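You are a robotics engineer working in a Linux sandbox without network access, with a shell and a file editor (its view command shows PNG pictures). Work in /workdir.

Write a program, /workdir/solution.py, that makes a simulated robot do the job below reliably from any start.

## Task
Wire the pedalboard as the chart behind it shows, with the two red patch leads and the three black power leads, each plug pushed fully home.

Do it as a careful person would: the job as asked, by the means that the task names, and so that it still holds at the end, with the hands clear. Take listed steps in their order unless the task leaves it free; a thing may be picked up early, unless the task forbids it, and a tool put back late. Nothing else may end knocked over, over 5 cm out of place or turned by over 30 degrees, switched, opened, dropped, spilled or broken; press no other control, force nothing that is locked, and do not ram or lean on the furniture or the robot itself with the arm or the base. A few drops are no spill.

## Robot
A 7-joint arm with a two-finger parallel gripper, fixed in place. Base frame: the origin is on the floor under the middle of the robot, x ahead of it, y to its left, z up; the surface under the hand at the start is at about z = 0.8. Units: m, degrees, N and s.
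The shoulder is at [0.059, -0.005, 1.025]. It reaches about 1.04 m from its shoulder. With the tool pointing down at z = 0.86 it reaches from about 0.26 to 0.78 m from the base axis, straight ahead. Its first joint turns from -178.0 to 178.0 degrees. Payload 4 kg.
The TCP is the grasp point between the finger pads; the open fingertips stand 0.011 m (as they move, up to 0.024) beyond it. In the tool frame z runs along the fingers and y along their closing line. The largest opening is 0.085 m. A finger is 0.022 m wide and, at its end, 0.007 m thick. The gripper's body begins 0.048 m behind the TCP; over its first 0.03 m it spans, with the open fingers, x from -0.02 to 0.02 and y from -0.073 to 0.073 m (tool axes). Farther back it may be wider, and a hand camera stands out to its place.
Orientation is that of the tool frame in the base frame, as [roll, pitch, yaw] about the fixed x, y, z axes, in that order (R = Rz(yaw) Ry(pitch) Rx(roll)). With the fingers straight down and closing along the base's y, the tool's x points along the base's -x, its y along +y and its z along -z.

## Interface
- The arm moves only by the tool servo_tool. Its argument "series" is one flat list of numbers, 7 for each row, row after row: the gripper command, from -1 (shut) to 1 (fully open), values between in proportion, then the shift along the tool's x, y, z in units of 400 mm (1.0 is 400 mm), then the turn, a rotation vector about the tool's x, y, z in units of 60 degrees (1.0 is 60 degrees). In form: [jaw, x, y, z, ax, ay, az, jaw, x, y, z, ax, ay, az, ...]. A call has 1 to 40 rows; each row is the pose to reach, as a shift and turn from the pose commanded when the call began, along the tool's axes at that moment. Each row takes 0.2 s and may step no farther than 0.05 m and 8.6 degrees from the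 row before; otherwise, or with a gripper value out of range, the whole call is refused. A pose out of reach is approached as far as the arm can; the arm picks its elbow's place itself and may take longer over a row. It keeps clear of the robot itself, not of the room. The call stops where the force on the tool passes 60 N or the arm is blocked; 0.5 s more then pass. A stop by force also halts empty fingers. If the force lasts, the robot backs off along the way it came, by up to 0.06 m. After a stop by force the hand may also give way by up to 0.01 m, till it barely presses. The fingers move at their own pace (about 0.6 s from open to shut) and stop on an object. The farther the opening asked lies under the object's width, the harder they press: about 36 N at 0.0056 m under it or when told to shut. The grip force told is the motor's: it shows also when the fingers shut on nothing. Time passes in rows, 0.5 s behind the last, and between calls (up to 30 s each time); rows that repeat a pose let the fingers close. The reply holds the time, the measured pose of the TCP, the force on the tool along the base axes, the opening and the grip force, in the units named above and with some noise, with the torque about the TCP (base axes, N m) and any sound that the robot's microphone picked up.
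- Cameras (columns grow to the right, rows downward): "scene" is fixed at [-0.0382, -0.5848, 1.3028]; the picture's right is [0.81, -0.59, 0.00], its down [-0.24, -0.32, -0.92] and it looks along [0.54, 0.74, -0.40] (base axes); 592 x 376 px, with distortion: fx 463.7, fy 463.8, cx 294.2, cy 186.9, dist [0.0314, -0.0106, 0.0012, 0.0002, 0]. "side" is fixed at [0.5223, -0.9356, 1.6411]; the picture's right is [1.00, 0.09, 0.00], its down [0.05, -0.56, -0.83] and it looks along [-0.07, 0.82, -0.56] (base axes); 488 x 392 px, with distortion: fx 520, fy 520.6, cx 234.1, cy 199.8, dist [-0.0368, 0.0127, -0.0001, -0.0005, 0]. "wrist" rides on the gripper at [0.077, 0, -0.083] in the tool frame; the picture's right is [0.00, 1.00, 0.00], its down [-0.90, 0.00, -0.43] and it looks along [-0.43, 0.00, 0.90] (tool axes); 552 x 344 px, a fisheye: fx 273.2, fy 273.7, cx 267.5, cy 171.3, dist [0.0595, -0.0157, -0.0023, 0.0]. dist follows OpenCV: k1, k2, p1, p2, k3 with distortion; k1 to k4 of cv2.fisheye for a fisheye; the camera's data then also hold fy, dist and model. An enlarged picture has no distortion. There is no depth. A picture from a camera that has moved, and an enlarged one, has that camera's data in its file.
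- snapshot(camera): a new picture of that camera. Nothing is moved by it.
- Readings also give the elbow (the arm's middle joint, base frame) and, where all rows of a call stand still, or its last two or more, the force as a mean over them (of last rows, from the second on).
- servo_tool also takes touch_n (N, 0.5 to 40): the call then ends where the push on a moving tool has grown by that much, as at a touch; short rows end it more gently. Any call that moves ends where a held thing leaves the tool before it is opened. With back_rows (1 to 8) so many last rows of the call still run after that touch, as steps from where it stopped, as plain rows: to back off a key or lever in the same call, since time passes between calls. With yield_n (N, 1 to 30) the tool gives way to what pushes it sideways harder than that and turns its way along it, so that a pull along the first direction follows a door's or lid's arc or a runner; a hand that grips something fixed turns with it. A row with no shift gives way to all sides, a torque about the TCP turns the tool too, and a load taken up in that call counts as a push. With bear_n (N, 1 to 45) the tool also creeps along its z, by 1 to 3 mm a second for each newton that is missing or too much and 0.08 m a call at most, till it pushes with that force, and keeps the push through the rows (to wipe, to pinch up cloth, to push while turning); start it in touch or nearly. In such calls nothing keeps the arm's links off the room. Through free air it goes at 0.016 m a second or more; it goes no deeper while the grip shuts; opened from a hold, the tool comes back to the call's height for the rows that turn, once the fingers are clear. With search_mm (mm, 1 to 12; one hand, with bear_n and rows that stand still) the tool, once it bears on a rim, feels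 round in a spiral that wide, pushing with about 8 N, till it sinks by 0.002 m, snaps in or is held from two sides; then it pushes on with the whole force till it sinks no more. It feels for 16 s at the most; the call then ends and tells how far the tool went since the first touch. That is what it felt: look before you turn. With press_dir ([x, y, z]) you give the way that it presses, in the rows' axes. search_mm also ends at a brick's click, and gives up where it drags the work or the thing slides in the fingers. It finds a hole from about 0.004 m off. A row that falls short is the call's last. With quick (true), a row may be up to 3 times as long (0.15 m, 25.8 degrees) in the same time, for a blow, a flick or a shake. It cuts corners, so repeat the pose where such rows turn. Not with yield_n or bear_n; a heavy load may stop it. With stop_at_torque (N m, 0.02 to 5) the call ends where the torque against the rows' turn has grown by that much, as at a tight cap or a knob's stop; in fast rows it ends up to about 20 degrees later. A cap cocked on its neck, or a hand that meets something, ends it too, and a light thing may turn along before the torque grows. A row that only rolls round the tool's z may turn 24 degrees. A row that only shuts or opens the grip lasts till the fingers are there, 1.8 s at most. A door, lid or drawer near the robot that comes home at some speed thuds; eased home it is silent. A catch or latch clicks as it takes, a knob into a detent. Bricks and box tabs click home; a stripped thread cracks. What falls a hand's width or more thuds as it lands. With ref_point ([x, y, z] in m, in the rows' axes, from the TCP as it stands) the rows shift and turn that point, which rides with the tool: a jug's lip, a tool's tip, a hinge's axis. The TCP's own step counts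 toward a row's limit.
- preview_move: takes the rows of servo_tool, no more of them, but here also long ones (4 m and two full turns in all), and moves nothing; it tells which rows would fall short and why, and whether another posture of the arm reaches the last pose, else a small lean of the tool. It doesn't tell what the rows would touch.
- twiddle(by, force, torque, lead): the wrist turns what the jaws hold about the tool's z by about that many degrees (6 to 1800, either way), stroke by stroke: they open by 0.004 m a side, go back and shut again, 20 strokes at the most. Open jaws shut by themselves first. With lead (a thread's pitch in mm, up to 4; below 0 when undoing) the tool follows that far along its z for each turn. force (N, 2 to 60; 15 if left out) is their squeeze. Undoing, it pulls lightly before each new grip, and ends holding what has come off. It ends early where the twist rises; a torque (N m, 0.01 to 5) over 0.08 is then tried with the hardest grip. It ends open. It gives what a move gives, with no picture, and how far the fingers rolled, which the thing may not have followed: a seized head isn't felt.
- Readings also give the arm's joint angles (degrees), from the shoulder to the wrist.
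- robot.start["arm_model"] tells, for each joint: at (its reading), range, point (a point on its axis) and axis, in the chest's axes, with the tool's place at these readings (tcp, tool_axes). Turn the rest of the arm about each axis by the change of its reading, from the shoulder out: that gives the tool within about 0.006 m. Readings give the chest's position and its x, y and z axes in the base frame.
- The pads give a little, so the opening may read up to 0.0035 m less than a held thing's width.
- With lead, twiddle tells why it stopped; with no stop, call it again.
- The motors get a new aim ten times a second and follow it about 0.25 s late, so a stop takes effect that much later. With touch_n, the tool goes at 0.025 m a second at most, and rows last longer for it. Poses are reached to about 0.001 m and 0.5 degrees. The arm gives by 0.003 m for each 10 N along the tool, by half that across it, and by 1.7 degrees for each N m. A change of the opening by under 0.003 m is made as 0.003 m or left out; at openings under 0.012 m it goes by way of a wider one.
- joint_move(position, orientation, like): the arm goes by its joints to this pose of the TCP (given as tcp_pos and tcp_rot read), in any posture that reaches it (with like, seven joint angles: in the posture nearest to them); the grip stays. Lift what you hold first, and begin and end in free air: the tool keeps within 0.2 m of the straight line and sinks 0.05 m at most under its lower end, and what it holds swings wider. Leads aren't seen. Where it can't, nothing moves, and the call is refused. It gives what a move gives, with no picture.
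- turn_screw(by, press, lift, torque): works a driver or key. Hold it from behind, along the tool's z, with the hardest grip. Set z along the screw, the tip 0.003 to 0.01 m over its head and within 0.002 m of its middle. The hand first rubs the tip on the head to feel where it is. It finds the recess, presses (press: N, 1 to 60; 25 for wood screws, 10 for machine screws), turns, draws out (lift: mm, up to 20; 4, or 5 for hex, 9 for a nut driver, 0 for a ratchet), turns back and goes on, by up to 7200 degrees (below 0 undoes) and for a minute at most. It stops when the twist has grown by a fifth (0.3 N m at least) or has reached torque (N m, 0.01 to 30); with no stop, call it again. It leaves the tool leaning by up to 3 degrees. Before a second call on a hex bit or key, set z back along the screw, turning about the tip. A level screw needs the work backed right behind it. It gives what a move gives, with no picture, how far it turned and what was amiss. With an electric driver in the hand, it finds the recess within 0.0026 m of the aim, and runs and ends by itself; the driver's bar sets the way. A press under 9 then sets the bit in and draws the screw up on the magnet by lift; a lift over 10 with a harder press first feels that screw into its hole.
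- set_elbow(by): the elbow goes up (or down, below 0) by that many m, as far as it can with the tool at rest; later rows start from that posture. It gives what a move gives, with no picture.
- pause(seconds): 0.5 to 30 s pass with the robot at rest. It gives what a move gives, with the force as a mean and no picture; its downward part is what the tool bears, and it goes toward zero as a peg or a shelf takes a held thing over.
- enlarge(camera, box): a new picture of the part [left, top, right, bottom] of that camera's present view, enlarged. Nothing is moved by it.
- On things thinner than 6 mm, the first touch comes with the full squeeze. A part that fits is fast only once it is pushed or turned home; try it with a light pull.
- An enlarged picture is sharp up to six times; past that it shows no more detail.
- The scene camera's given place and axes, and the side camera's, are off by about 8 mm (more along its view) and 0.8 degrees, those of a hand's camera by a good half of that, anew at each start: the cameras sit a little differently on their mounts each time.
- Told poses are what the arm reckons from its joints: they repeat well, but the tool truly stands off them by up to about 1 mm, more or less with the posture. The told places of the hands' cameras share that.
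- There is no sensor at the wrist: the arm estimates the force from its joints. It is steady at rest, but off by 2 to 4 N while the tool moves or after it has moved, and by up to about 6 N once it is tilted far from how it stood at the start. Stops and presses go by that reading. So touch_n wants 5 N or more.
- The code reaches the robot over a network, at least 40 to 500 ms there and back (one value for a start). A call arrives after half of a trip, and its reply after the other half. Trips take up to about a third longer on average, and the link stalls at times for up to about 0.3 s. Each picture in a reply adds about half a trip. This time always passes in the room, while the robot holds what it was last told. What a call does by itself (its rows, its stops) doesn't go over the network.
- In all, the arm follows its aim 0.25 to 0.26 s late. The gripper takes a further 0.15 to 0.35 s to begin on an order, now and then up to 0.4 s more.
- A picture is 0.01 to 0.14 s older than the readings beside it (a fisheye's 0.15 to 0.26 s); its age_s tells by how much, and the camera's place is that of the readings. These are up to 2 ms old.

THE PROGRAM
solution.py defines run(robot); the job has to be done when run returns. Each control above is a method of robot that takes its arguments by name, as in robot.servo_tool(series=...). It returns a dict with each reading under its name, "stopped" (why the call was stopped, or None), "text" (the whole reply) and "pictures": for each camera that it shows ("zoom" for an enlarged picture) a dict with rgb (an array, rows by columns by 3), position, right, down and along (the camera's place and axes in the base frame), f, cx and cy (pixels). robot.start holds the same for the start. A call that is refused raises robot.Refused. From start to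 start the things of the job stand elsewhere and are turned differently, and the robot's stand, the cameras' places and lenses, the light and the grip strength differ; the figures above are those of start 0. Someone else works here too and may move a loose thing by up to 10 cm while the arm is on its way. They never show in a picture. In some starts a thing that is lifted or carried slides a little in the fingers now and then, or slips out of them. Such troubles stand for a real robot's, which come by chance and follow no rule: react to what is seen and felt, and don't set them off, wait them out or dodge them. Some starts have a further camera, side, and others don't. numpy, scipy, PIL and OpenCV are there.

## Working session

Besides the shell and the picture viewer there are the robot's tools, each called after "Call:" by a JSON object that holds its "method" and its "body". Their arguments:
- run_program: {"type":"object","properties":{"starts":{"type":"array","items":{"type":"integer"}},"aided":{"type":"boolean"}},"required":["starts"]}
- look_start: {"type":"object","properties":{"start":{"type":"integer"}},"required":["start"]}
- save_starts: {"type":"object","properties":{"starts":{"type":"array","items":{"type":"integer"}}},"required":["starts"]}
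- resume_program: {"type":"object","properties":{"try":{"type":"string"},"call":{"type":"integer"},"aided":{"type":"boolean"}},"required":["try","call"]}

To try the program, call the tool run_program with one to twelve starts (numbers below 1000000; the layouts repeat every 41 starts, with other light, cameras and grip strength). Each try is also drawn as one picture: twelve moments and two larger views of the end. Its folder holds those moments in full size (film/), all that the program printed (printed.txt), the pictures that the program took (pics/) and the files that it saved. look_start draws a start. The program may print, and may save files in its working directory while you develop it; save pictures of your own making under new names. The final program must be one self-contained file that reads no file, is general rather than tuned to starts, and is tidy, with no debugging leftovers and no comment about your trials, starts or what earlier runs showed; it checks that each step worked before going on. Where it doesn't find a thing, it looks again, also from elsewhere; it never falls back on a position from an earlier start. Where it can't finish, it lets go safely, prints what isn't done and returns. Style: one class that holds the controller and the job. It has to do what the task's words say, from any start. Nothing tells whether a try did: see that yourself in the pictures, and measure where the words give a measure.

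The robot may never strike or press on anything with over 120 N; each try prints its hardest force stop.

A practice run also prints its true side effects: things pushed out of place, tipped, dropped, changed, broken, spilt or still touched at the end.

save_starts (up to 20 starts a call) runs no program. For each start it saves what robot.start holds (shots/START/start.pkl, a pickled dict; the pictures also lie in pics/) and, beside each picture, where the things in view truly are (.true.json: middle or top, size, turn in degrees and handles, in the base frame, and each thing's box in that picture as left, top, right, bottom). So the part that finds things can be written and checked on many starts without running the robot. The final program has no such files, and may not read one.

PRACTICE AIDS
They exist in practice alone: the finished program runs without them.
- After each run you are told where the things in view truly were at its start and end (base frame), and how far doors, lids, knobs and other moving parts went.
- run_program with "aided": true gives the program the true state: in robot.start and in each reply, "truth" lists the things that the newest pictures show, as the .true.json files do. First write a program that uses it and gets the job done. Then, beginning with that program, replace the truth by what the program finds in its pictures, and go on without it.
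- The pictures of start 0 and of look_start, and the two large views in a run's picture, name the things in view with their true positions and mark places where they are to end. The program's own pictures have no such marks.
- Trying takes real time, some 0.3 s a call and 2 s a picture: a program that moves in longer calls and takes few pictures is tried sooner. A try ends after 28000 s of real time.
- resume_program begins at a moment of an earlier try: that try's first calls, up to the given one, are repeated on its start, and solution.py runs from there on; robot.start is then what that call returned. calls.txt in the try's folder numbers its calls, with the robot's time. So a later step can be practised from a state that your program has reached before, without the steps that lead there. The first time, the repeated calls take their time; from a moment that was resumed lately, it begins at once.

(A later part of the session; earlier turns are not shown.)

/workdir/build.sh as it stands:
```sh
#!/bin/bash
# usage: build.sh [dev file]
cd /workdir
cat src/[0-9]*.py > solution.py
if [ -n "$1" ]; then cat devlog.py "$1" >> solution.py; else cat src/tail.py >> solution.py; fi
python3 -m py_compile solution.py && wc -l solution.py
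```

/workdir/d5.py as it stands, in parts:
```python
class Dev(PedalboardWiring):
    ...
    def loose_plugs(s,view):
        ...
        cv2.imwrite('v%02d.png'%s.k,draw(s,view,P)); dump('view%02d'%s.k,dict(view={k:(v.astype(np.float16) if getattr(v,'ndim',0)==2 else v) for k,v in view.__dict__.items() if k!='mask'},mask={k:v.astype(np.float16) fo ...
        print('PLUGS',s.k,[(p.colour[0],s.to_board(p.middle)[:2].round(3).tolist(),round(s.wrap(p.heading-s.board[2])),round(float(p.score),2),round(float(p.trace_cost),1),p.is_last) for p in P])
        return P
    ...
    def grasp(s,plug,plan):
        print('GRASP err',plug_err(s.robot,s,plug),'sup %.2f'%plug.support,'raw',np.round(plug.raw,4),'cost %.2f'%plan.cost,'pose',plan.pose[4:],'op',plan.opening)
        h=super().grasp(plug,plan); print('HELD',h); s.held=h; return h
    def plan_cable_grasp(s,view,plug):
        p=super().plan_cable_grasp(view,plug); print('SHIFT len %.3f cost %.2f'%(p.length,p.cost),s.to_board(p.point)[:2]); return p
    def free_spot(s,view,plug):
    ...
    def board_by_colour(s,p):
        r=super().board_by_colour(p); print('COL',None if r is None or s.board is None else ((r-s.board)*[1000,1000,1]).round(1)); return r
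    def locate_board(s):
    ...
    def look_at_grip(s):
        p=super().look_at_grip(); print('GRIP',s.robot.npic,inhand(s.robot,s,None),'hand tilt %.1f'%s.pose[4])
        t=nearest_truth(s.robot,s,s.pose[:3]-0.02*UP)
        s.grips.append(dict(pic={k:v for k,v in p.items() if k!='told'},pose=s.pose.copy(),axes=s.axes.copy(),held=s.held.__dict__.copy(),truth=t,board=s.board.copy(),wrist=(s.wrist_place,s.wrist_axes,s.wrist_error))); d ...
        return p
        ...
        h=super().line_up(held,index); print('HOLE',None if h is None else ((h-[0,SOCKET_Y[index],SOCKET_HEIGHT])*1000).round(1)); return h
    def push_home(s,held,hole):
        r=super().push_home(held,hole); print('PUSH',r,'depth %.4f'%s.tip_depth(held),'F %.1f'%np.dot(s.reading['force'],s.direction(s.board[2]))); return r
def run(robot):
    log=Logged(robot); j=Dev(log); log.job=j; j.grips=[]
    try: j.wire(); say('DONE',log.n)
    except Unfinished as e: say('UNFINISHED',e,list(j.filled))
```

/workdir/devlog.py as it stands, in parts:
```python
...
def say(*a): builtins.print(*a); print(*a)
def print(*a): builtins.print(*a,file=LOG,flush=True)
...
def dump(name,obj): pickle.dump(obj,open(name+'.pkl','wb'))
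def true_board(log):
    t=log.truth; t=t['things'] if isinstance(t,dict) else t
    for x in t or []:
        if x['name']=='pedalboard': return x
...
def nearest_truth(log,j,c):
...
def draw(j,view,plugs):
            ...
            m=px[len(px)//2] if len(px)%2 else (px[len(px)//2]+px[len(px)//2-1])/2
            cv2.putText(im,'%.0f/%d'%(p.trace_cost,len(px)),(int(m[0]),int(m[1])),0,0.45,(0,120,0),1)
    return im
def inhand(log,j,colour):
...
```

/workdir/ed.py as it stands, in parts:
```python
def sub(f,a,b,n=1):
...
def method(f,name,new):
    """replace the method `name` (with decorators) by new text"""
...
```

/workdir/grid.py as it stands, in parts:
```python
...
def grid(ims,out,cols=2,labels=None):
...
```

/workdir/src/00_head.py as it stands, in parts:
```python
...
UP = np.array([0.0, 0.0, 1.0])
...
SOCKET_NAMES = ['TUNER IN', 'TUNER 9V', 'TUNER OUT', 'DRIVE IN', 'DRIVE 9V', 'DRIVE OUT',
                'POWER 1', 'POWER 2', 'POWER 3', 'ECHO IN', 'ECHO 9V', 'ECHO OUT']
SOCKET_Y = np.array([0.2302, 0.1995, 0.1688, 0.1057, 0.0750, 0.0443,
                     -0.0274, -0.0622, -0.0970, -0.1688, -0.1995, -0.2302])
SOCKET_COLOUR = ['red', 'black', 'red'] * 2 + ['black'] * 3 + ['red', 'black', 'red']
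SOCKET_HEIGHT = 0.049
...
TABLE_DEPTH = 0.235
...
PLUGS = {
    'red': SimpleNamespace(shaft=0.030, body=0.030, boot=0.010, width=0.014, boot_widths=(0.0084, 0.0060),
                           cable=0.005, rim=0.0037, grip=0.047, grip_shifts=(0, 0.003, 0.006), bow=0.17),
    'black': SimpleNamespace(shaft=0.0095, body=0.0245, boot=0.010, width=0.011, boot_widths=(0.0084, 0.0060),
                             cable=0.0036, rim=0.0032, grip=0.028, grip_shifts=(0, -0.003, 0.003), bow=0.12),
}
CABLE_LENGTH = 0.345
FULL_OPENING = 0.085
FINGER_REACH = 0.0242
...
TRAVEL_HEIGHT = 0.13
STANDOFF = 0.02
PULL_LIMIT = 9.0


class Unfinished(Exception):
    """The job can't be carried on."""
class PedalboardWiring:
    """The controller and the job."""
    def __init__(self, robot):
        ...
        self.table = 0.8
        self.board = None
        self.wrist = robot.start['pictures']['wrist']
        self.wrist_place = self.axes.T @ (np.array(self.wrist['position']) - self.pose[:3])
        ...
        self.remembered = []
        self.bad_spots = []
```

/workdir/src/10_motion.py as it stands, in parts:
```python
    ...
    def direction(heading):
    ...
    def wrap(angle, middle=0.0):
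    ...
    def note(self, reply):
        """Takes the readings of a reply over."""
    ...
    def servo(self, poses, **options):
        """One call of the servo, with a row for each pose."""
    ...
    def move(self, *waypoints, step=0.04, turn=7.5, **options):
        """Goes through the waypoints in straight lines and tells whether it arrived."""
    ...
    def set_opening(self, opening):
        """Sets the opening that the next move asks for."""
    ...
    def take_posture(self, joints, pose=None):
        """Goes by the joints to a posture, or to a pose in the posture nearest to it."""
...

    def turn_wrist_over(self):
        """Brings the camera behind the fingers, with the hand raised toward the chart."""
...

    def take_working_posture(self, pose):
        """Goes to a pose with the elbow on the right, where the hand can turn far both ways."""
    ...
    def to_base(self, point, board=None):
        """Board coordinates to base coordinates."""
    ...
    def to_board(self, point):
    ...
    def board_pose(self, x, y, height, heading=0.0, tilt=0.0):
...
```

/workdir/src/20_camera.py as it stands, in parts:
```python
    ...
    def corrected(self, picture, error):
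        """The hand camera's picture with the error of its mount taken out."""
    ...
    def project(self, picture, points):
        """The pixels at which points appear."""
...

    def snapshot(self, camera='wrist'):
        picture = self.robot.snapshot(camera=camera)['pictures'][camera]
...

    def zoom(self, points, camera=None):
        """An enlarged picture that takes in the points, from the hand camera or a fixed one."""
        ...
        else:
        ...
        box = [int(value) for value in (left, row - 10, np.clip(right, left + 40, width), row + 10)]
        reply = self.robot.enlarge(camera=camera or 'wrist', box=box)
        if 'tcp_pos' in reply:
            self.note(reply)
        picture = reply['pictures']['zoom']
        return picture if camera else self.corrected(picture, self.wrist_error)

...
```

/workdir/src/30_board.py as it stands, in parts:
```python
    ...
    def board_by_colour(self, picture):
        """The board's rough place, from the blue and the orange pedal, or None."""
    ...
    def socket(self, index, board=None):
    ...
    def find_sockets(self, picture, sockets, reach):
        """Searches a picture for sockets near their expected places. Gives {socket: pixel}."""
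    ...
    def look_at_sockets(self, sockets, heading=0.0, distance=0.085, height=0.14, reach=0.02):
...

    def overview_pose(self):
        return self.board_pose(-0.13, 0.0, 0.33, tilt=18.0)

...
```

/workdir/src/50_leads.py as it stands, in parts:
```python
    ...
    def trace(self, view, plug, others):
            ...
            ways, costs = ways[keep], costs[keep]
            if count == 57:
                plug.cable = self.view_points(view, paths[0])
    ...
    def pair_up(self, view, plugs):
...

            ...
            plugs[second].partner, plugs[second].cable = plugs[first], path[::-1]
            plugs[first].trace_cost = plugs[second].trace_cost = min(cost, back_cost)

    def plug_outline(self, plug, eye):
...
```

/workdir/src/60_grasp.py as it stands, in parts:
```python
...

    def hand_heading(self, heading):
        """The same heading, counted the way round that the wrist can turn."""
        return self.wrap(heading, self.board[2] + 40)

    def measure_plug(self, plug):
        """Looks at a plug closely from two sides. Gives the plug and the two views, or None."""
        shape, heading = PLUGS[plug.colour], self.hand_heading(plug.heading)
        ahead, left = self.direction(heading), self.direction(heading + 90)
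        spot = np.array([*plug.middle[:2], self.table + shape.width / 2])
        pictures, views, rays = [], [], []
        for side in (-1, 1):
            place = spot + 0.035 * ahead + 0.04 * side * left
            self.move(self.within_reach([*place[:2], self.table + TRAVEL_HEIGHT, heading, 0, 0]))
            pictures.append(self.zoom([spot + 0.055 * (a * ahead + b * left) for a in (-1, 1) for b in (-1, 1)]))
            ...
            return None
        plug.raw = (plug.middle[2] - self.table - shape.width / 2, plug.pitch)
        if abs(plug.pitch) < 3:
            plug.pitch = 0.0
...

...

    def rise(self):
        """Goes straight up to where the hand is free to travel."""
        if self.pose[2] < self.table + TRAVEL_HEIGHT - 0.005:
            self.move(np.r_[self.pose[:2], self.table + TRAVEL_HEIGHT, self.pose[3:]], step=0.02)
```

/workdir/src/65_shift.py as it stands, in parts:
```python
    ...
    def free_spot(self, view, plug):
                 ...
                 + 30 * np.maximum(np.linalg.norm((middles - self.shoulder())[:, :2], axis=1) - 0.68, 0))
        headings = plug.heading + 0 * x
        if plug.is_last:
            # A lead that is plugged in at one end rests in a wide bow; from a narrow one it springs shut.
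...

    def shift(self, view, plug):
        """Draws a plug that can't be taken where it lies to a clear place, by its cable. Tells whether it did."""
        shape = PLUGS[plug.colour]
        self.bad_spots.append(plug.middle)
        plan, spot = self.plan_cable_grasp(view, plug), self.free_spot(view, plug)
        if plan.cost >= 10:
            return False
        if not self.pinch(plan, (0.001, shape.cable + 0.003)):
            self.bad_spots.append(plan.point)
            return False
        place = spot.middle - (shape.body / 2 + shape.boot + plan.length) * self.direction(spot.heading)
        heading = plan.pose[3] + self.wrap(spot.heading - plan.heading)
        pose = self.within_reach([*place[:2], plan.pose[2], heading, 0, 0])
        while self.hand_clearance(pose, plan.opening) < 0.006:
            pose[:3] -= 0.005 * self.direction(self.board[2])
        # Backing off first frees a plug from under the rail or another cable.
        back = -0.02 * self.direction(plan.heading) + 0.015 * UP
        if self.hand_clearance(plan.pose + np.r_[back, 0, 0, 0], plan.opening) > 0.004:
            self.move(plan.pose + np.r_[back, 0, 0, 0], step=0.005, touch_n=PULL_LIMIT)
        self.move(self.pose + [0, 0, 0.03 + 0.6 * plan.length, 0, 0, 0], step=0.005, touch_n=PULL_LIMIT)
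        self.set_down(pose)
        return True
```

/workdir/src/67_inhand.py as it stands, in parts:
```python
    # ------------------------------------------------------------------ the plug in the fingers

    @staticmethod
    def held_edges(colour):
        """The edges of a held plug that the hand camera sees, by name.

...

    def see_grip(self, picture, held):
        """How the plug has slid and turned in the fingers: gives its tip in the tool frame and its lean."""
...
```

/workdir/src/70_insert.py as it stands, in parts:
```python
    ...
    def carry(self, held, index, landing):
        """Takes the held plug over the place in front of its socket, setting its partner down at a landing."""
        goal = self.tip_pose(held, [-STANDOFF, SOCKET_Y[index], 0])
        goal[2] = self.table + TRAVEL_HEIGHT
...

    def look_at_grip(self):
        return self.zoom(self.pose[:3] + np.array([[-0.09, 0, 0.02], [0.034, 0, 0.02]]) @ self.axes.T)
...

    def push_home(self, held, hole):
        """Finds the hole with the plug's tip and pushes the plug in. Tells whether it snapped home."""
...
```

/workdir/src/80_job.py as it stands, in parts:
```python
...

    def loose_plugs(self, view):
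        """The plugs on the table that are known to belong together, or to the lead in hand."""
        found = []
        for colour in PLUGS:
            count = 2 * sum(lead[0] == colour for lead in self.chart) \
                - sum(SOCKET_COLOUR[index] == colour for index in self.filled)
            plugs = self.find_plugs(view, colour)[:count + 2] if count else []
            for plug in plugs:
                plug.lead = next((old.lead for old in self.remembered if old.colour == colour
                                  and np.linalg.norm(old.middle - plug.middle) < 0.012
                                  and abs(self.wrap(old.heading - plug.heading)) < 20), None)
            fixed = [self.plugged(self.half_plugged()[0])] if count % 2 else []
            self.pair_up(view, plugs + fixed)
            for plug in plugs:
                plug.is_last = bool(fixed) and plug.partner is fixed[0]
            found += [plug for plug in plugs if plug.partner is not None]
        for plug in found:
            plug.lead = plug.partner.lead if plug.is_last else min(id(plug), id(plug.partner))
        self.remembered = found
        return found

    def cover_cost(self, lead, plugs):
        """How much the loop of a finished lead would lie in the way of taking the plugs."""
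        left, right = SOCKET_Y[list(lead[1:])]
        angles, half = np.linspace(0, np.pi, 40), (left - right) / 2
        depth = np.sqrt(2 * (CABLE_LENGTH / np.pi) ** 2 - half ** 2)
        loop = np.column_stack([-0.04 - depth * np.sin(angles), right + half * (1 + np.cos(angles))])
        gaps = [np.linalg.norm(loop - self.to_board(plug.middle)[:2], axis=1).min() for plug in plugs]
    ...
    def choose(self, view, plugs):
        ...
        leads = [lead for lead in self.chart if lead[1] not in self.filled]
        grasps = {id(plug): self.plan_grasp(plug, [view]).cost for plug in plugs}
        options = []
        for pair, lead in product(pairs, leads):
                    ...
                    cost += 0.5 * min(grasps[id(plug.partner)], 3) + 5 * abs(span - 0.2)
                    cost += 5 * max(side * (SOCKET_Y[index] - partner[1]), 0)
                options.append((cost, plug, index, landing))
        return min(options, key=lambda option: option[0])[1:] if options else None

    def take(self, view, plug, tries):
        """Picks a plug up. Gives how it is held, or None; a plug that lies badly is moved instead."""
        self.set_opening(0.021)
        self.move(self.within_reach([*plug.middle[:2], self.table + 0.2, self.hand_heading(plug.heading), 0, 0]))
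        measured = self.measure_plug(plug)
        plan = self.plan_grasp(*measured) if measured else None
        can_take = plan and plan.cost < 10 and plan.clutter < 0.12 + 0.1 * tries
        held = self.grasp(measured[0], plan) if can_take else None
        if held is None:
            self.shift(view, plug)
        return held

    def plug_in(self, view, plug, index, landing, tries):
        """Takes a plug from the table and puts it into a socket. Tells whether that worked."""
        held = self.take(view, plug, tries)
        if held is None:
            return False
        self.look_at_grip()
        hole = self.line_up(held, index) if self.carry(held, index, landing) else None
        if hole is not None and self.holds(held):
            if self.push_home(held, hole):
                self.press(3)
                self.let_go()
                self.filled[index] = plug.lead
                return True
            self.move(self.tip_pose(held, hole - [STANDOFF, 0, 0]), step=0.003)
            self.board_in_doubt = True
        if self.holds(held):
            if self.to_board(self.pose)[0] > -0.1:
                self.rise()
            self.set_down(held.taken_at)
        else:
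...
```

```bash
cd /workdir && python3 - <<'E'
from ed import *
f='src/00_head.py'
sub(f,"STANDOFF = 0.02\n","FAR_STANDOFF = 0.055\nSTANDOFF = 0.02\n")
sub(f,"PULL_LIMIT = 9.0\n","PULL_LIMIT = 9.0\nMOST_TRIES = 10\n")
sub(f,"        self.board = None\n","        self.board = np.zeros(3)\n")

f='src/10_motion.py'
method(f,'turn_wrist_over','''
    def turn_wrist_over(self, bearing):
        """Folds the arm so that the wrist can turn over, which brings the camera behind the fingers."""
        joints = self.reading['joint angles']
        folded = [bearing, -18, 0, 126, 0, 20, np.clip(joints[6], -150, 150)]
        if not self.take_posture(folded):
            self.take_posture(np.add(joints, folded) / 2)
            self.take_posture(folded)
        if not self.look_ahead(bearing):
            raise Unfinished('the wrist could not be turned over')

    def look_ahead(self, bearing):
        """Raises the hand so that its camera sees the table and the wall behind it."""
        return self.take_posture([bearing, -20, 0, 122, -165, -16, -14])
''')

f='src/20_camera.py'
sub(f,"""        reply = self.robot.enlarge(camera=camera or 'wrist', box=box)
        if 'tcp_pos' in reply:
            self.note(reply)
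        picture = reply['pictures']['zoom']
""","""        picture = self.robot.enlarge(camera=camera or 'wrist', box=box)['pictures']['zoom']
""")
method(f,'snapshot','''
    def snapshot(self):
        return self.corrected(self.robot.snapshot(camera='wrist')['pictures']['wrist'], self.wrist_error)
''')

f='src/50_leads.py'
sub(f,"            plugs[first].trace_cost = plugs[second].trace_cost = min(cost, back_cost)\n","""
    def guess_partner(self, plug):
        \"\"\"Gives a plug the partner that must lie hidden at the end of its cable.\"\"\"
        shape, way = PLUGS[plug.colour], plug.cable[-1] - plug.cable[-4]
        heading = np.degrees(np.arctan2(way[1], way[0]))
        middle = plug.cable[-1] + (shape.boot + shape.body / 2) * self.direction(heading)
        plug.partner = SimpleNamespace(colour=plug.colour, middle=middle, heading=heading, pitch=0.0, score=0.0,
                                       partner=plug, cable=plug.cable[::-1])
        return plug.partner
""")
sub(f,"count == 57","count == 58")

f='src/60_grasp.py'
method(f,'survey','''
    def survey(self, aside):
        """Looks at the whole table from above, so far to the left of its middle, and gives the view."""
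        for _ in range(3):
            pose = self.board_pose(-0.12, 0.0, 0.31, tilt=4.0)
            self.rise()
            self.set_opening(FULL_OPENING)
            self.move(pose)
            self.take_working_posture(pose)
            if not (self.board_has_moved() or self.board_in_doubt):
                break
            self.locate_board()
            self.board_in_doubt = False
        if aside:
            self.move(self.board_pose(-0.12, aside, 0.31, tilt=4.0))
        pictures = [self.zoom(self.to_base([[x, y + side * 0.15, 0] for x in (0.0, -0.3) for side in (-1, 1)]))
                    for y in (-0.3, 0.3, 0.0)]
        return self.table_view(pictures, self.to_base([-0.11, 0, 0.006]), self.board[2], (0.92, 0.42), 0.0008)
''')
method(f,'hand_heading','''
    def hand_heading(self, heading):
        """The same heading, counted the way round that the hand turns to it from the sockets."""
        return self.wrap(heading, self.board[2] + 20)

    def turnable(self, point, heading):
        """The nearest heading to which the wrist can turn over a point."""
        return np.clip(heading, self.bearing(point) - 160, self.bearing(point) + 195)

    def can_face(self, plug):
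        heading = self.hand_heading(plug.heading)
        return self.turnable(plug.middle, heading) == heading
''')
sub(f,"        plug.raw = (plug.middle[2] - self.table - shape.width / 2, plug.pitch)\n","")
method(f,'rise','''
    def rise(self):
        """Goes straight up to where the hand is free to travel."""
        if self.pose[2] < self.table + TRAVEL_HEIGHT - 0.005:
            self.move(np.r_[self.pose[:2], self.table + TRAVEL_HEIGHT, self.pose[3:]], step=0.02)
''')

f='src/65_shift.py'
sub(f,"        headings = plug.heading + 0 * x\n","        headings = self.board[2] + np.clip(self.hand_heading(plug.heading) - self.board[2], -100, 140) + 0 * x\n")
method(f,'plan_cable_grasp','''
    def plan_cable_grasp(self, view, plug, spot):
        """The best way to take a plug's cable, as near to the plug as there is room."""
        plans, opening = [], 0.017
        for count in range(2, min(36, len(plug.cable) - 2)):
            point, ahead = plug.cable[count], plug.cable[count - 2] - plug.cable[count + 2]
            heading = np.degrees(np.arctan2(ahead[1], ahead[0]))
            turn = self.wrap(spot.heading - heading)
            axis = self.view_pixels(view, plug.cable[count - 2:count + 3])
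            cost = (0.05 * count + 0.1 * max(count - 18, 0)
                    + 6 * self.clutter([view], point, heading, 0.013, 0.006, 0.018)
                    + 10 * max(0.6 - self.sample(view.mask[plug.colour], axis).mean(), 0)
                    + 10 * (self.to_board(point)[0] < -TABLE_DEPTH)
                    + sum(np.exp(-(np.linalg.norm(point - bad) / 0.012) ** 2) for bad in self.bad_spots))
            for half_turn in (0, 180):
                pose = np.array([*point[:2], self.table + FINGER_REACH + 0.0003,
                                 self.hand_heading(heading + half_turn), 0, 0])
                room = min(self.hand_clearance(pose, opening) - 0.005, self.reach_left(pose))
                blocked = room < 0 or self.turnable(point, pose[3]) != pose[3]
                lost_turn = abs(self.turnable(spot.middle, pose[3] + turn) - pose[3] - turn)
                plans.append(SimpleNamespace(pose=pose, opening=opening, depth=0.004, point=point,
                                             heading=heading, turn=turn, length=0.006 * count,
                                             cost=cost + 10 * blocked + lost_turn / 50 + half_turn / 900))
        return min(plans, key=lambda plan: plan.cost)

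    def within_tether(self, pose, length):
        """The pose, drawn in so that so much cable stays slack between the fingers and the plugged end."""
        anchor = self.plugged(self.half_plugged()[0])
        shape = PLUGS[anchor.colour]
        offset = pose[:3] - FINGER_REACH * UP - self.along_plug(anchor, shape.shaft + shape.body + shape.boot)
        radius = np.sqrt(max((length - 0.03) ** 2 - offset[2] ** 2, 0.05 ** 2))
        return pose - np.r_[offset[:2] * max(1 - radius / np.linalg.norm(offset[:2]), 0), 0, 0, 0, 0]
''')
method(f,'shift','''
    def shift(self, view, plug):
        """Draws a plug that can't be taken where it lies to a clear place, by its cable."""
        shape = PLUGS[plug.colour]
        self.bad_spots.append(plug.middle)
        spot = self.free_spot(view, plug)
        plan = self.plan_cable_grasp(view, plug, spot)
        if plan.cost >= 10 or not self.pinch(plan, (0.001, shape.cable + 0.003)):
            self.bad_spots.append(plan.point)
            return
        # Backing off first frees a plug from under the rail or another cable.
        backed = plan.pose + np.r_[0.015 * UP - 0.02 * self.direction(plan.heading), 0, 0, 0]
        if self.hand_clearance(backed, plan.opening) < 0.004:
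            backed[:2] = plan.pose[:2]
        lifted = backed + [0, 0, min(0.03 + 0.6 * plan.length, 0.1), 0, 0, 0]
        place = spot.middle - (shape.body / 2 + shape.boot + plan.length) * self.direction(spot.heading)
        goal = self.within_reach([*place[:2], plan.pose[2], self.turnable(place, plan.pose[3] + plan.turn), 0, 0])
        if plug.is_last:
            backed, lifted, goal = (self.within_tether(pose, CABLE_LENGTH - plan.length)
                                    for pose in (backed, lifted, goal))
        while self.hand_clearance(goal, plan.opening) < 0.006:
            goal[:3] -= 0.005 * self.direction(self.board[2])
        self.move(backed, lifted, step=0.005, touch_n=PULL_LIMIT)
        self.set_down(goal)
''')

f='src/67_inhand.py'
method(f,'see_grip','''
    def edge_support(self, picture, colour, place, without=None):
        """How well a plug's edges show for each of several places, to which `place` takes their points."""
        red, green, _ = cv2.split(cv2.GaussianBlur(picture['rgb'].astype(np.float32), (0, 0), 1.2))
        lightness, paleness = np.log(red + 12), 3 * (green - red) / (red + green + 30)
        supports = []
        for name, (points, way) in self.plug_edges(colour).items():
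            channel = paleness if colour == 'red' and name in ('front', 'shoulder') else lightness
            darker, lighter = (self.sample(channel, self.project(picture, place(points + side * 0.0004 * way)))
                               for side in (-1, 1))
            if name != without:
                supports.append(np.tanh((lighter - darker) / PLUGS[colour].contrast).mean(1))
        return np.mean(supports, 0)

    def look_at_grip(self):
        return self.zoom(self.pose[:3] + np.array([[-0.09, 0, 0.02], [0.034, 0, 0.02]]) @ self.axes.T)

    def see_grip(self, picture, held):
        """How the plug has slid and turned in the fingers: gives its tip in the tool frame and its lean."""
        grip = -held.tip[0] / np.cos(np.radians(held.lean))
        pivot = held.tip[2] - grip * np.sin(np.radians(held.lean))

        def in_tool(points, changes):
            slide, sink, turn = changes.T[..., None]
            back, up, lean = points[:, 0] - grip + slide, points[:, 2], np.radians(held.lean - turn)
            return np.stack([back * np.cos(lean) - up * np.sin(lean), points[:, 1] + 0 * lean,
                             pivot + sink - back * np.sin(lean) - up * np.cos(lean)], -1)

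        best, spans, steps = np.zeros(3), np.array([0.012, 0.004, 15]), np.array([0.0004, 0.001, 1.0])
        for _ in range(2):
            grids = np.meshgrid(*(np.arange(-span, span + step / 2, step) for span, step in zip(spans, steps)))
            changes = best + np.column_stack([grid.ravel() for grid in grids])
            support = self.edge_support(picture, held.colour,
                                        lambda points: self.pose[:3] + in_tool(points, changes) @ self.axes.T)
            scores = support - 0.035 * np.log1p((changes / [0.004, 0.001, 3]) ** 2).sum(1)
            best, spans, steps = changes[scores.argmax()], steps, steps / 4
        return in_tool(np.zeros((1, 3)), best[None])[0, 0], held.lean - best[2]

    def see_seat(self, picture, index):
        """How far the plug in a socket stands out from its seat, or None if no plug is seen there."""
        colour, gaps = SOCKET_COLOUR[index], np.arange(-0.003, PLUGS[SOCKET_COLOUR[index]].shaft, 0.0002)
        tips = np.column_stack([PLUGS[colour].shaft - gaps, SOCKET_Y[index] + 0 * gaps, SOCKET_HEIGHT + 0 * gaps])
        support = self.edge_support(picture, colour, without='front',
                                    place=lambda points: self.to_base(tips[:, None] + points * [-1, 1, 1]))
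        best = (support - 0.1 * (np.abs(gaps) > 0.0015)).argmax()
        return gaps[best] if support[best] > 0.3 else None
''')
sub(f,"def held_edges","def plug_edges")
sub(f,"The edges of a held plug that the hand camera sees, by name.","The edges of a plug that the hand camera sees from behind and above, by name.")
sub(f,"the plug in the fingers\n","seeing a plug in the fingers or in its socket\n")
sub('src/00_head.py',"cable=0.005, rim=0.0037, grip=0.047, grip_shifts=(0, 0.003, 0.006), bow=0.17),","cable=0.005, rim=0.0037, grip=0.047, grip_shifts=(0, 0.003, 0.006), bow=0.17,\n                           contrast=0.6),")
sub('src/00_head.py',"grip_shifts=(0, -0.003, 0.003), bow=0.12),","grip_shifts=(0, -0.003, 0.003), bow=0.12,\n                             contrast=0.25),")

f='src/70_insert.py'
method(f,'look_at_grip','')
sub(f,"goal = self.tip_pose(held, [-STANDOFF, SOCKET_Y[index], 0])","goal = self.tip_pose(held, [-FAR_STANDOFF, SOCKET_Y[index], 0])")
method(f,'line_up','''
    def approach(self, held, point):
        """Brings the held plug's tip to a point, feeling its way, and lets the arm settle."""
        for _ in range(3):
            if self.move(self.tip_pose(held, point), step=0.005, touch_n=10):
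                return self.move(self.tip_pose(held, point)) and self.holds(held)
            if np.linalg.norm(self.reading['force']) > PULL_LIMIT or not self.holds(held):
                break
        return False

    def line_up(self, held, index):
        """Lines the held plug up with its socket. Gives the hole's place in the board frame, or None."""
        hole = np.array([0, SOCKET_Y[index], SOCKET_HEIGHT])
        if not self.approach(held, hole - [FAR_STANDOFF, 0, 0]):
            return None
        held.tip, held.lean = self.see_grip(self.look_at_grip(), held)
        home = self.tip_pose(held, hole + [PLUGS[held.colour].shaft, 0, 0])
        if self.hand_clearance(home, held.opening) < 0.001 or not self.approach(held, hole - [STANDOFF, 0, 0]):
            return None
        picture = self.look_at_grip()
        pixel = self.find_sockets(picture, [index], 0.005).get(index)
        if pixel is not None:
            seen = self.project(picture, self.to_base(hole + np.vstack([np.zeros(3), 0.001 * np.eye(3)])))
            doubt = np.array([1.5, 1.0, 0.8])
            hole += 0.001 * doubt * (np.linalg.pinv((seen[1:] - seen[0]).T * doubt) @ (pixel - seen[0]))
        return hole
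''')
method(f,'press','''
    def press(self, force, rows=7, **options):
        """Pushes toward the board with a force. Tells whether a snap was heard."""
        way = self.axes.T @ self.direction(self.board[2])
        reply = self.servo([self.aim] * rows, bear_n=force, press_dir=way.tolist(), **options)
        return 'snap' in str(reply.get('heard'))
''')
method(f,'push_home','''
    def enter(self, held, hole):
        """Finds the hole with the plug's tip and slides the plug in. Tells whether it snapped home already."""
        self.move(self.tip_pose(held, hole - [0.006, 0, 0]))
        self.move(self.tip_pose(held, hole + [PLUGS[held.colour].shaft - 0.003, 0, 0]), step=0.002, touch_n=5)
        snapped = 'snap' in str(self.reading.get('heard')) or self.press(11)
        if not snapped and self.tip_depth(held) < hole[0] + 0.0045:
            snapped = self.press(10, rows=3, search_mm=4) or self.press(11)
        return snapped

    def push_home(self, held):
        """Pushes harder and harder till the plug snaps home, unless it is jammed or the board gives way."""
        shaft = PLUGS[held.colour].shaft
        for force in (14, 17, 20, 23, 26, 30):
            least = 0.004 if force < 20 else max(shaft - 0.012, 0.004)
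            if not (self.holds(held) and least < self.tip_depth(held) < shaft + 0.005):
                break
            self.board_in_doubt |= force > 20
            if self.press(force):
                return True
        self.board_in_doubt = True
        return False

    def insert(self, held, hole):
        """Puts the lined-up plug into the hole and lets go, or draws it back. Tells whether it stays in."""
        if self.enter(held, hole) or self.push_home(held):
            self.press(3)
        else:
            deep = self.tip_depth(held) > 0.004
            back = self.pose - np.r_[(self.tip_depth(held) + FAR_STANDOFF) * self.direction(self.board[2]), 0, 0, 0]
            self.press(1, rows=4)
            start = self.tip_depth(held)
            self.move(back, step=0.002, touch_n=10)
            if not (deep and self.holds(held) and start - self.tip_depth(held) < 0.004):
                return False
            self.move(self.pose + np.r_[(start - self.tip_depth(held)) * self.direction(self.board[2]), 0, 0, 0])
        self.let_go()
        return True

    def reseat(self, index, gap):
        """Takes a plug that stands out of its socket and pushes it home."""
        plug = self.plugged(index)
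        plug.middle -= gap * self.direction(plug.heading)
        shape = PLUGS[plug.colour]
        depth = shape.width / 2 - 0.0014
        pose = np.array([*self.along_plug(plug, shape.grip) + (FINGER_REACH - depth) * UP, plug.heading, 0, 0])
        held = self.grasp(plug, SimpleNamespace(pose=pose, opening=shape.width + 0.009, depth=depth, lean=0))
        if held is not None:
            self.press(11) or self.push_home(held)
            self.press(3)
            self.let_go()

    def check_seats(self):
        """Looks at the plugged sockets and sees to a plug that has come loose. Tells whether all was well."""
        self.rise()
        for pedal in range(4):
            sockets = [index for index in self.filled if index // 3 == pedal]
            middle = SOCKET_Y[3 * pedal + 1]
            self.set_opening(FULL_OPENING)
            if not sockets or not self.move(self.board_pose(-0.06, middle, 0.14)):
                continue
            picture = self.zoom(self.to_base([[x, middle + side * 0.045, SOCKET_HEIGHT]
                                              for x in (-0.07, 0.005) for side in (-1, 1)]))
            for index in sockets:
                gap = self.see_seat(picture, index)
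                if gap is None and self.look_at_sockets([index], reach=0.004):
                    del self.filled[index]
                    return False
                if gap is not None and gap > 0.0018 and index not in self.reseated:
                    self.reseated.append(index)
                    self.reseat(index, gap)
                    return False
        return True
''')
sub('src/00_head.py',"        self.bad_spots = []\n","        self.bad_spots = []\n        self.reseated = []\n")

f='src/80_job.py'
method(f,'loose_plugs','''
    def loose_plugs(self, view):
        """The plugs on the table, each with its partner. The last one of the lead in hand is marked."""
        found = []
        for colour in PLUGS:
            count = sum(SOCKET_COLOUR[index] == colour and index not in self.filled
                        for lead in self.chart for index in lead[1:])
            plugs = self.find_plugs(view, colour)[:count + 2] if count else []
            for plug in plugs:
                plug.lead = next((old.lead for old in self.remembered if old.colour == colour
                                  and np.linalg.norm(old.middle - plug.middle) < 0.012
                                  and abs(self.wrap(old.heading - plug.heading)) < 20), None)
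            fixed = [self.plugged(self.half_plugged()[0])] if count % 2 else []
            self.pair_up(view, plugs + fixed)
            paired = [plug for plug in plugs if plug.partner is not None]
            paired += [self.guess_partner(plug) for plug in fixed if plug.partner is None]
            for plug in plugs:
                if plug.partner is None and plug.score > 0.72 and len(paired) < count:
                    paired += [plug, self.guess_partner(plug)]
            for plug in paired:
                plug.is_last = bool(fixed) and plug.partner is fixed[0]
            found += paired
        for plug in found:
            plug.lead = plug.partner.lead if plug.is_last else min(id(plug), id(plug.partner))
        self.remembered = found
        return found
''')
sub(f,"""        grasps = {id(plug): self.plan_grasp(plug, [view]).cost for plug in plugs}
""","""        grasps = {id(plug): self.plan_grasp(plug, [view]).cost + 5 * (plug.score == 0 or not self.can_face(plug))
                  for plug in plugs}
""")
sub(f,"""                    cost += 5 * max(side * (SOCKET_Y[index] - partner[1]), 0)
""","""                    cost += 5 * max(side * (SOCKET_Y[index] - partner[1]), 0)
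                    # The partner stays put if it lies farther from the board; else it is swept to the rail.
                    cost += 1.5 * (partner[0] > self.to_board(plug.middle)[0])
""")
method(f,'take','''
    def take(self, view, plug, tries):
        """Picks a plug up. Gives how it is held, or None; a plug that lies badly is moved instead."""
        self.set_opening(0.021)
        heading = self.turnable(plug.middle, self.hand_heading(plug.heading))
        self.move(self.within_reach([*plug.middle[:2], self.table + 0.2, heading, 0, 0]))
        held = None
        if self.can_face(plug):
            measured = self.measure_plug(plug)
            if measured is None and tries == 0:
                return None
            plan = self.plan_grasp(*measured) if measured else None
            if plan and plan.cost < 10 and plan.clutter < 0.12 + 0.08 * tries:
                held = self.grasp(measured[0], plan)
        if held is None:
            self.shift(view, plug)
        return held
''')
method(f,'plug_in','''
    def plug_in(self, view, plug, index, landing, tries):
        """Takes a plug from the table and puts it into a socket. Tells whether that worked."""
        held = self.take(view, plug, tries)
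        if held is None:
            return False
        hole = self.line_up(held, index) if self.carry(held, index, landing) else None
        if hole is not None and self.insert(held, hole):
            self.filled[index] = plug.lead
            return True
        if self.holds(held):
            if self.to_board(self.pose)[0] > -0.1:
                self.move(np.r_[self.pose[:2], max(self.pose[2], self.table + 0.1), self.pose[3:]],
                          step=0.005, touch_n=PULL_LIMIT)
            self.set_down(held.taken_at)
        else:
            self.let_go()
        return False
''')
method(f,'prepare','''
    def find_board(self):
        """Finds the board roughly and turns the wrist over. Gives a picture of the wall behind the board."""
        pictures = self.robot.start['pictures']
        boards = (self.board_by_colour(pictures[name]) for name in ('scene', 'side', 'wrist') if name in pictures)
        board = next((board for board in boards if board is not None), None)
        self.turn_wrist_over(self.bearing(self.pose if board is None else board))
        for bearing in (0, 40, -40, 80, -80):
            if board is None and self.look_ahead(bearing):
                board = self.board_by_colour(self.snapshot())
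        if board is None:
            raise Unfinished('the pedalboard was not found')
        self.board = board
        return self.snapshot()

    def prepare(self):
        """Finds the board, calibrates the hand camera and reads the chart."""
        wall = self.find_board()
        for aside in (0.0, 0.08, -0.08):
            self.take_working_posture(self.board_pose(-0.13, aside, 0.33, tilt=18.0))
            board = self.board_by_colour(self.snapshot())
            self.board, self.wrist_error = self.board if board is None else board, np.zeros(6)
            if self.calibrate():
                break
        else:
            raise Unfinished('the sockets were not found')
        self.chart = self.read_chart(self.corrected(wall, self.wrist_error))
        for turn in (0, 12, -12, 24, -24):
            if not self.chart:
                self.take_working_posture(self.board_pose(-0.13, 0.0, 0.33, tilt=18.0))
                self.look_ahead(self.bearing(self.board) + turn)
                self.chart = self.read_chart(self.snapshot())
        if not self.chart:
            raise Unfinished('the chart could not be read')
''')
method(f,'wire','''
    def next_step(self, view):
        """The plug to take next, its socket, and where its partner is to land; or None if none is seen."""
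        plugs = self.loose_plugs(view)
        if self.half_plugged():
            return next(((plug, self.half_plugged()[1], None) for plug in plugs if plug.is_last), None)
        return self.choose(view, plugs)

    def wire(self):
        """Plugs the leads in one by one, looking anew before each plug."""
        tries = 0
        while len(self.filled) < 2 * len(self.chart) or not self.check_seats():
            if tries == MOST_TRIES:
                raise Unfinished('a plug could not be found, taken or pushed home')
            view = self.survey(aside=(0.0, 0.1, -0.1)[tries % 3])
            if tries % 4 == 3 and not self.check_seats():
                view = self.survey(aside=0.0)
            step = self.next_step(view)
            if step is not None and self.plug_in(view, *step, tries):
                tries, self.bad_spots = 0, []
            else:
                tries += 1

    def do_job(self):
        """Does the job and leaves the hand open above the table. Prints what isn't done."""
        try:
            self.prepare()
            self.wire()
        except (Unfinished, self.robot.Refused) as trouble:
            print(f'Stopped: {trouble}.')
            for colour, first, second in self.chart or []:
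                if first not in self.filled or second not in self.filled:
                    print(f'Not done: the {colour} lead from {SOCKET_NAMES[first]} to {SOCKET_NAMES[second]}.')
            if not self.chart:
                print('Not done: no lead is plugged in.')
            if self.jaw < -0.9:
                self.set_down(np.r_[self.pose[:2], self.table + FINGER_REACH, self.pose[3], 0, 0])
        self.rise()
        self.set_opening(FULL_OPENING)
        self.move(np.r_[self.pose[:2], max(self.pose[2], self.table + 0.25), self.pose[3:]])
''')
method('src/30_board.py','overview_pose','')
open('src/tail.py','w').write('''

def run(robot):
    PedalboardWiring(robot).do_job()
''')

f='d5.py'
sub(f,",round(float(p.trace_cost),1)","")
sub(f,"'raw',np.round(plug.raw,4),","")
sub(f,"'sup %.2f'%plug.support,","")
sub(f,"'cost %.2f'%plan.cost,","")
sub(f,"def plan_cable_grasp(s,view,plug):\n        p=super().plan_cable_grasp(view,plug)","def plan_cable_grasp(s,view,plug,spot):\n        p=super().plan_cable_grasp(view,plug,spot)")
sub(f,"r is None or s.board is None","r is None")
sub(f,"""        p=super().look_at_grip(); print('GRIP',s.robot.npic,inhand(s.robot,s,None),'hand tilt %.1f'%s.pose[4])
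""","""        p=super().look_at_grip()
        if s.tip_depth(s.held)>-0.04: return p
""")
sub(f,"""    def push_home(s,held,hole):
        r=super().push_home(held,hole); print('PUSH',r,'depth %.4f'%s.tip_depth(held),'F %.1f'%np.dot(s.reading['force'],s.direction(s.board[2]))); return r
""","""    def see_grip(s,pic,h):
        tip,lean=super().see_grip(pic,h); t=nearest_truth(s.robot,s,s.pose[:3]-0.02*UP); c=s.axes.T@(t[1]-s.pose[:3]); L=0.035 if h.colour=='red' else 0.022
        ce=lambda tip,lean:(c-tip-L*np.array([np.cos(np.radians(lean)),0,-np.sin(np.radians(lean))]))*1000
        a,b=ce(h.tip,h.lean),ce(tip,lean)
        print('GRIP g(%.1f,%.1f,%.0f>%.1f,%.1f,%.0f|%d)'%(a[0],a[2],s.pose[4]-h.lean,b[0],b[2],s.pose[4]-lean,t[2]-90) if t[0]!='none' else 'GRIP g(%.1f,%.1f,%.0f)'%((tip-h.tip)[0]*1000,(tip-h.tip)[2]*1000,h.lean-lean)); return tip,lean
    def press(s,force,rows=7,**o):
        r=super().press(force,rows,**o)
        if o: print('NOTE search')
        if r: print('PUSH snap d%.1f F%d'%(s.tip_depth(s.held)*1000,force))
        return r
    def push_home(s,held):
        r=super().push_home(held)
        if not r: print('PUSH FAIL d%.1f'%(s.tip_depth(held)*1000))
        return r
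    def see_seat(s,pic,i):
        g=super().see_seat(pic,i); print('SEAT %d:%s'%(i,g if g is None else round(g*1000,1))); s.seats.append((i,{k:v for k,v in pic.items() if k!='told'},s.board.copy())); dump('seats',s.seats); return g
    def guess_partner(s,p):
        r=super().guess_partner(p); print('NOTE guess',s.to_board(r.middle)[:2].round(2)); return r
    def measure_plug(s,p):
        r=super().measure_plug(p)
        if r is None: print('NOTE nomeasure')
        return r
""")
sub(f,"""    try: j.wire(); say('DONE',log.n)
    except Unfinished as e: say('UNFINISHED',e,list(j.filled))
""","""    j.seats=[]; j.do_job(); print('DONE',len(j.filled),log.n)
""")
f='devlog.py'
sub(f,"""            cv2.putText(im,'%.0f/%d'%(p.trace_cost,len(px)),(int(m[0]),int(m[1])),0,0.45,(0,120,0),1)
""","")
sub(f,"t=log.truth; t=t['things'] if isinstance(t,dict) else t\n    return [","t=log.truth or []; t=t['things'] if isinstance(t,dict) else t\n    return [")
E
cat > sm.sh <<'E'
#!/bin/bash
for d in /workdir/runs/$1_start${2:-*}; do echo "== $(basename $d)"; python3 - $d <<'PY'
import sys,re
out=''
for l in open(sys.argv[1]+'/log.txt'):
    w=l.split()
    if not w or w[0][0]=='#': continue
    if w[0]=='STEP': out+='\n'+' '.join(w[1:]).replace('None','').replace('black','b').replace('red','r')
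    elif w[0]=='PLAN': out+=' c'+w[1][:-1]
    elif w[0]=='HELD' and w[1]=='None': out+=' NOGRASP'
    elif w[0] in('GRIP','PUSH','NOTE','SEAT'): out+=' '+' '.join(w[1:]).replace('snap ','')
    elif w[0] in('SHIFT','SPOT'): out+=' '+' '.join(w).replace(' len','').replace('cost ','c')
    elif w[0] in('DONE','Stopped:','REFUSED'): out+='\n'+' '.join(w)[:150]
out=re.sub(r'\b0\.(\d{2})\d*',r'.\1',out).replace('[ ','[').replace(' ]',']').replace('  ',' ').replace(' -> ','>')
print(out.strip())
PY
done
E
./build.sh d5.py
```

```text
1560 solution.py
```

```bash
cd /workdir && ./build.sh d5.py && python3 -m pyflakes solution.py 2>/dev/null | head; grep -c "def " solution.py; cat src/tail.py
```

```text
1560 solution.py
149


def run(robot):
    PedalboardWiring(robot).do_job()
```

Call:
{"method": "run_program", "body": {"starts": [2,23,17,11], "aided": true}}

```text
start 2: the program ran to its end; ended at 1474 s after 668 calls; force stops 0; side effects: none; picture: runs/021_start2/film.png
truly, at the start (base frame, m): red patch lead middle [0.332, 0.443, 0.803]; patch plug middle [0.382, 0.335, 0.807], turned 136.0 degrees; patch plug middle [0.42, 0.363, 0.807], turned -154.0 degrees; red patch lead middle [0.547, 0.169, 0.806]; patch plug middle [0.46, 0.251, 0.807], turned -39.0 degrees; patch plug middle [0.499, 0.278, 0.807], turned 36.0 degrees; black power lead middle [0.156, 0.542, 0.802]; power plug middle [0.171, 0.431, 0.805], turned -170.0 degrees; power plug middle [0.216, 0.448, 0.805], turned 42.0 degrees; black power lead middle [0.372, 0.25, 0.802]; power plug middle [0.286, 0.291, 0.805], turned -111.0 degrees; power plug middle [0.298, 0.338, 0.805], turned 88.0 degrees; black power lead middle [0.547, 0.147, 0.802]; power plug middle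 [0.435, 0.144, 0.805], turned -117.0 degrees; power plug middle [0.445, 0.191, 0.806], turned 101.0 degrees; pedalboard middle [0.504, 0.409, 0.845], turned -45.0 degrees
truly, at the end (base frame, m): red patch lead middle [0.28, 0.379, 0.826]; patch plug middle [0.382, 0.438, 0.849], turned -133.0 degrees; patch plug middle [0.339, 0.483, 0.849], turned 137.0 degrees; red patch lead middle [0.43, 0.25, 0.826]; patch plug middle [0.427, 0.394, 0.849], turned -40.0 degrees; patch plug middle [0.577, 0.244, 0.849], turned 132.0 degrees; black power lead middle [0.325, 0.355, 0.833]; power plug middle [0.472, 0.339, 0.849], turned -48.0 degrees; power plug middle [0.312, 0.5, 0.849], turned 159.0 degrees; black power lead middle [0.367, 0.303, 0.825]; power plug middle [0.4, 0.411, 0.849], turned -27.0 degrees; power plug middle [0.497, 0.314, 0.849], turned 129.0 degrees; black power lead middle [0.546, 0.217, 0.837]; power plug middle [0.521, 0.289, 0.849], turned -45.0 degrees; power plug middle [0.594, 0.216, 0.849], turned 102.0 degrees; pedalboard middle [0.504, 0.409, 0.845], turned -45.0 degrees

start 23: the program ran to its end; ended at 1005 s after 465 calls; force stops 0; side effects: none; picture: runs/021_start23/film.png
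truly, at the start (base frame, m): red patch lead middle [0.501, 0.213, 0.803]; patch plug middle [0.458, 0.102, 0.807], turned 90.0 degrees; patch plug middle [0.505, 0.094, 0.807], turned 160.0 degrees; red patch lead middle [0.42, -0.109, 0.803]; patch plug middle [0.467, 0.001, 0.807], turned 131.0 degrees; patch plug middle [0.506, -0.026, 0.807], turned 128.0 degrees; black power lead middle [0.411, 0.301, 0.802]; power plug middle [0.378, 0.194, 0.805], turned 38.0 degrees; power plug middle [0.426, 0.19, 0.805], turned 170.0 degrees; black power lead middle [0.412, -0.147, 0.805]; power plug middle [0.341, -0.061, 0.805], turned -171.0 degrees; power plug middle [0.385, -0.043, 0.805], turned 95.0 degrees; black power lead middle [0.404, -0.335, 0.802]; power plug middle [0.356, -0.234, 0.805], turned -177.0 degrees; power plug middle [0.403, -0.223, 0.805], turned 26.0 degrees; pedalboard middle [0.614, -0.06, 0.845], turned -90.0 degrees
truly, at the end (base frame, m): red patch lead middle [0.439, 0.057, 0.826]; patch plug middle [0.548, 0.046, 0.849], turned 91.0 degrees; patch plug middle [0.548, 0.109, 0.849], turned 92.0 degrees; red patch lead middle [0.45, -0.128, 0.827]; patch plug middle [0.548, -0.016, 0.849], turned -88.0 degrees; patch plug middle [0.549, -0.229, 0.849], turned 86.0 degrees; black power lead middle [0.474, 0.0, 0.842]; power plug middle [0.541, -0.088, 0.849], turned 89.0 degrees; power plug middle [0.541, 0.14, 0.849], turned -93.0 degrees; black power lead middle [0.444, -0.062, 0.825]; power plug middle [0.541, 0.015, 0.849], turned -80.0 degrees; power plug middle [0.542, -0.122, 0.849], turned 91.0 degrees; black power lead middle [0.436, -0.211, 0.826]; power plug middle [0.542, -0.158, 0.849], turned -86.0 degrees; power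 plug middle [0.541, -0.26, 0.849], turned -75.0 degrees; pedalboard middle [0.614, -0.06, 0.845], turned -90.0 degrees
truly, parts that move: left low cupboard door turns from 0 (shut) to 108 (open) degrees: 0 at the start, 0 to 0 on the way, 0 at the end

start 17: the program ran to its end; ended at 922 s after 454 calls; force stops 0; side effects: none; picture: runs/021_start17/film.png
truly, at the start (base frame, m): red patch lead middle [0.453, 0.158, 0.804]; patch plug middle [0.442, 0.038, 0.807], turned -176.0 degrees; patch plug middle [0.489, 0.046, 0.807], turned -173.0 degrees; red patch lead middle [0.443, -0.18, 0.803]; patch plug middle [0.454, -0.061, 0.807], turned 147.0 degrees; patch plug middle [0.5, -0.075, 0.807], turned 141.0 degrees; black power lead middle [0.444, 0.238, 0.802]; power plug middle [0.421, 0.128, 0.805], turned 169.0 degrees; power plug middle [0.469, 0.129, 0.805], turned 24.0 degrees; black power lead middle [0.4, -0.042, 0.802]; power plug middle [0.342, 0.052, 0.805], turned -166.0 degrees; power plug middle [0.386, 0.069, 0.805], turned 33.0 degrees; black power lead middle [0.358, -0.372, 0.802]; power plug middle [0.333, -0.263, 0.805], turned 168.0 degrees; power plug middle [0.381, -0.263, 0.805], turned 16.0 degrees
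truly, at the end (base frame, m): red patch lead middle [0.419, 0.058, 0.828]; patch plug middle [0.535, 0.026, 0.849], turned 102.0 degrees; patch plug middle [0.532, 0.089, 0.849], turned 94.0 degrees; red patch lead middle [0.44, -0.147, 0.826]; patch plug middle [0.537, -0.036, 0.849], turned -85.0 degrees; patch plug middle [0.543, -0.249, 0.849], turned 77.0 degrees; black power lead middle [0.435, 0.005, 0.836]; power plug middle [0.531, -0.108, 0.849], turned -90.0 degrees; power plug middle [0.524, 0.119, 0.849], turned 100.0 degrees; black power lead middle [0.449, -0.076, 0.833]; power plug middle [0.528, -0.005, 0.849], turned 86.0 degrees; power plug middle [0.533, -0.143, 0.849], turned 128.0 degrees; black power lead middle [0.431, -0.234, 0.826]; power plug middle [0.534, -0.178, 0.849], turned -87.0 degrees; power plug middle [0.537, -0.28, 0.849], turned 27.0 degrees; pedalboard middle [0.603, -0.078, 0.845], turned -88.0 degrees

start 11: the program ran to its end; ended at 880 s after 415 calls; force stops 0; side effects: none; picture: runs/021_start11/film.png
truly, at the start (base frame, m): red patch lead middle [0.202, 0.563, 0.803]; patch plug middle [0.288, 0.48, 0.807], turned 157.0 degrees; patch plug middle [0.314, 0.521, 0.807], turned -133.0 degrees; red patch lead middle [0.587, 0.213, 0.803]; patch plug middle [0.482, 0.27, 0.807], turned -147.0 degrees; patch plug middle [0.513, 0.307, 0.807], turned -154.0 degrees; black power lead middle [0.109, 0.54, 0.802]; power plug middle [0.176, 0.45, 0.805], turned -141.0 degrees; power plug middle [0.207, 0.487, 0.805], turned 77.0 degrees; black power lead middle [0.406, 0.262, 0.802]; power plug middle [0.329, 0.325, 0.805], turned -156.0 degrees; power plug middle [0.37, 0.351, 0.805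], turned 44.0 degrees; black power lead middle [0.535, 0.139, 0.802]; power plug middle [0.434, 0.186, 0.805], turned 55.0 degrees; power plug middle [0.464, 0.225, 0.806], turned 148.0 degrees
truly, at the end (base frame, m): red patch lead middle [0.285, 0.453, 0.826]; patch plug middle [0.388, 0.509, 0.849], turned -84.0 degrees; patch plug middle [0.345, 0.555, 0.849], turned 136.0 degrees; red patch lead middle [0.432, 0.319, 0.828]; patch plug middle [0.431, 0.464, 0.849], turned 4.0 degrees; patch plug middle [0.578, 0.311, 0.849], turned 132.0 degrees; black power lead middle [0.329, 0.428, 0.834]; power plug middle [0.476, 0.408, 0.849], turned -43.0 degrees; power plug middle [0.319, 0.573, 0.849], turned -130.0 degrees; black power lead middle [0.391, 0.363, 0.823]; power plug middle [0.405, 0.482, 0.849], turned -14.0 degrees; power plug middle [0.5, 0.383, 0.849], turned 108.0 degrees; black power lead middle [0.485, 0.247, 0.826]; power plug middle [0.524, 0.357, 0.849], turned -43.0 degrees; power plug middle [0.595, 0.283, 0.849], turned 99.0 degrees; pedalboard middle [0.509, 0.478, 0.845], turned -46.0 degrees
```

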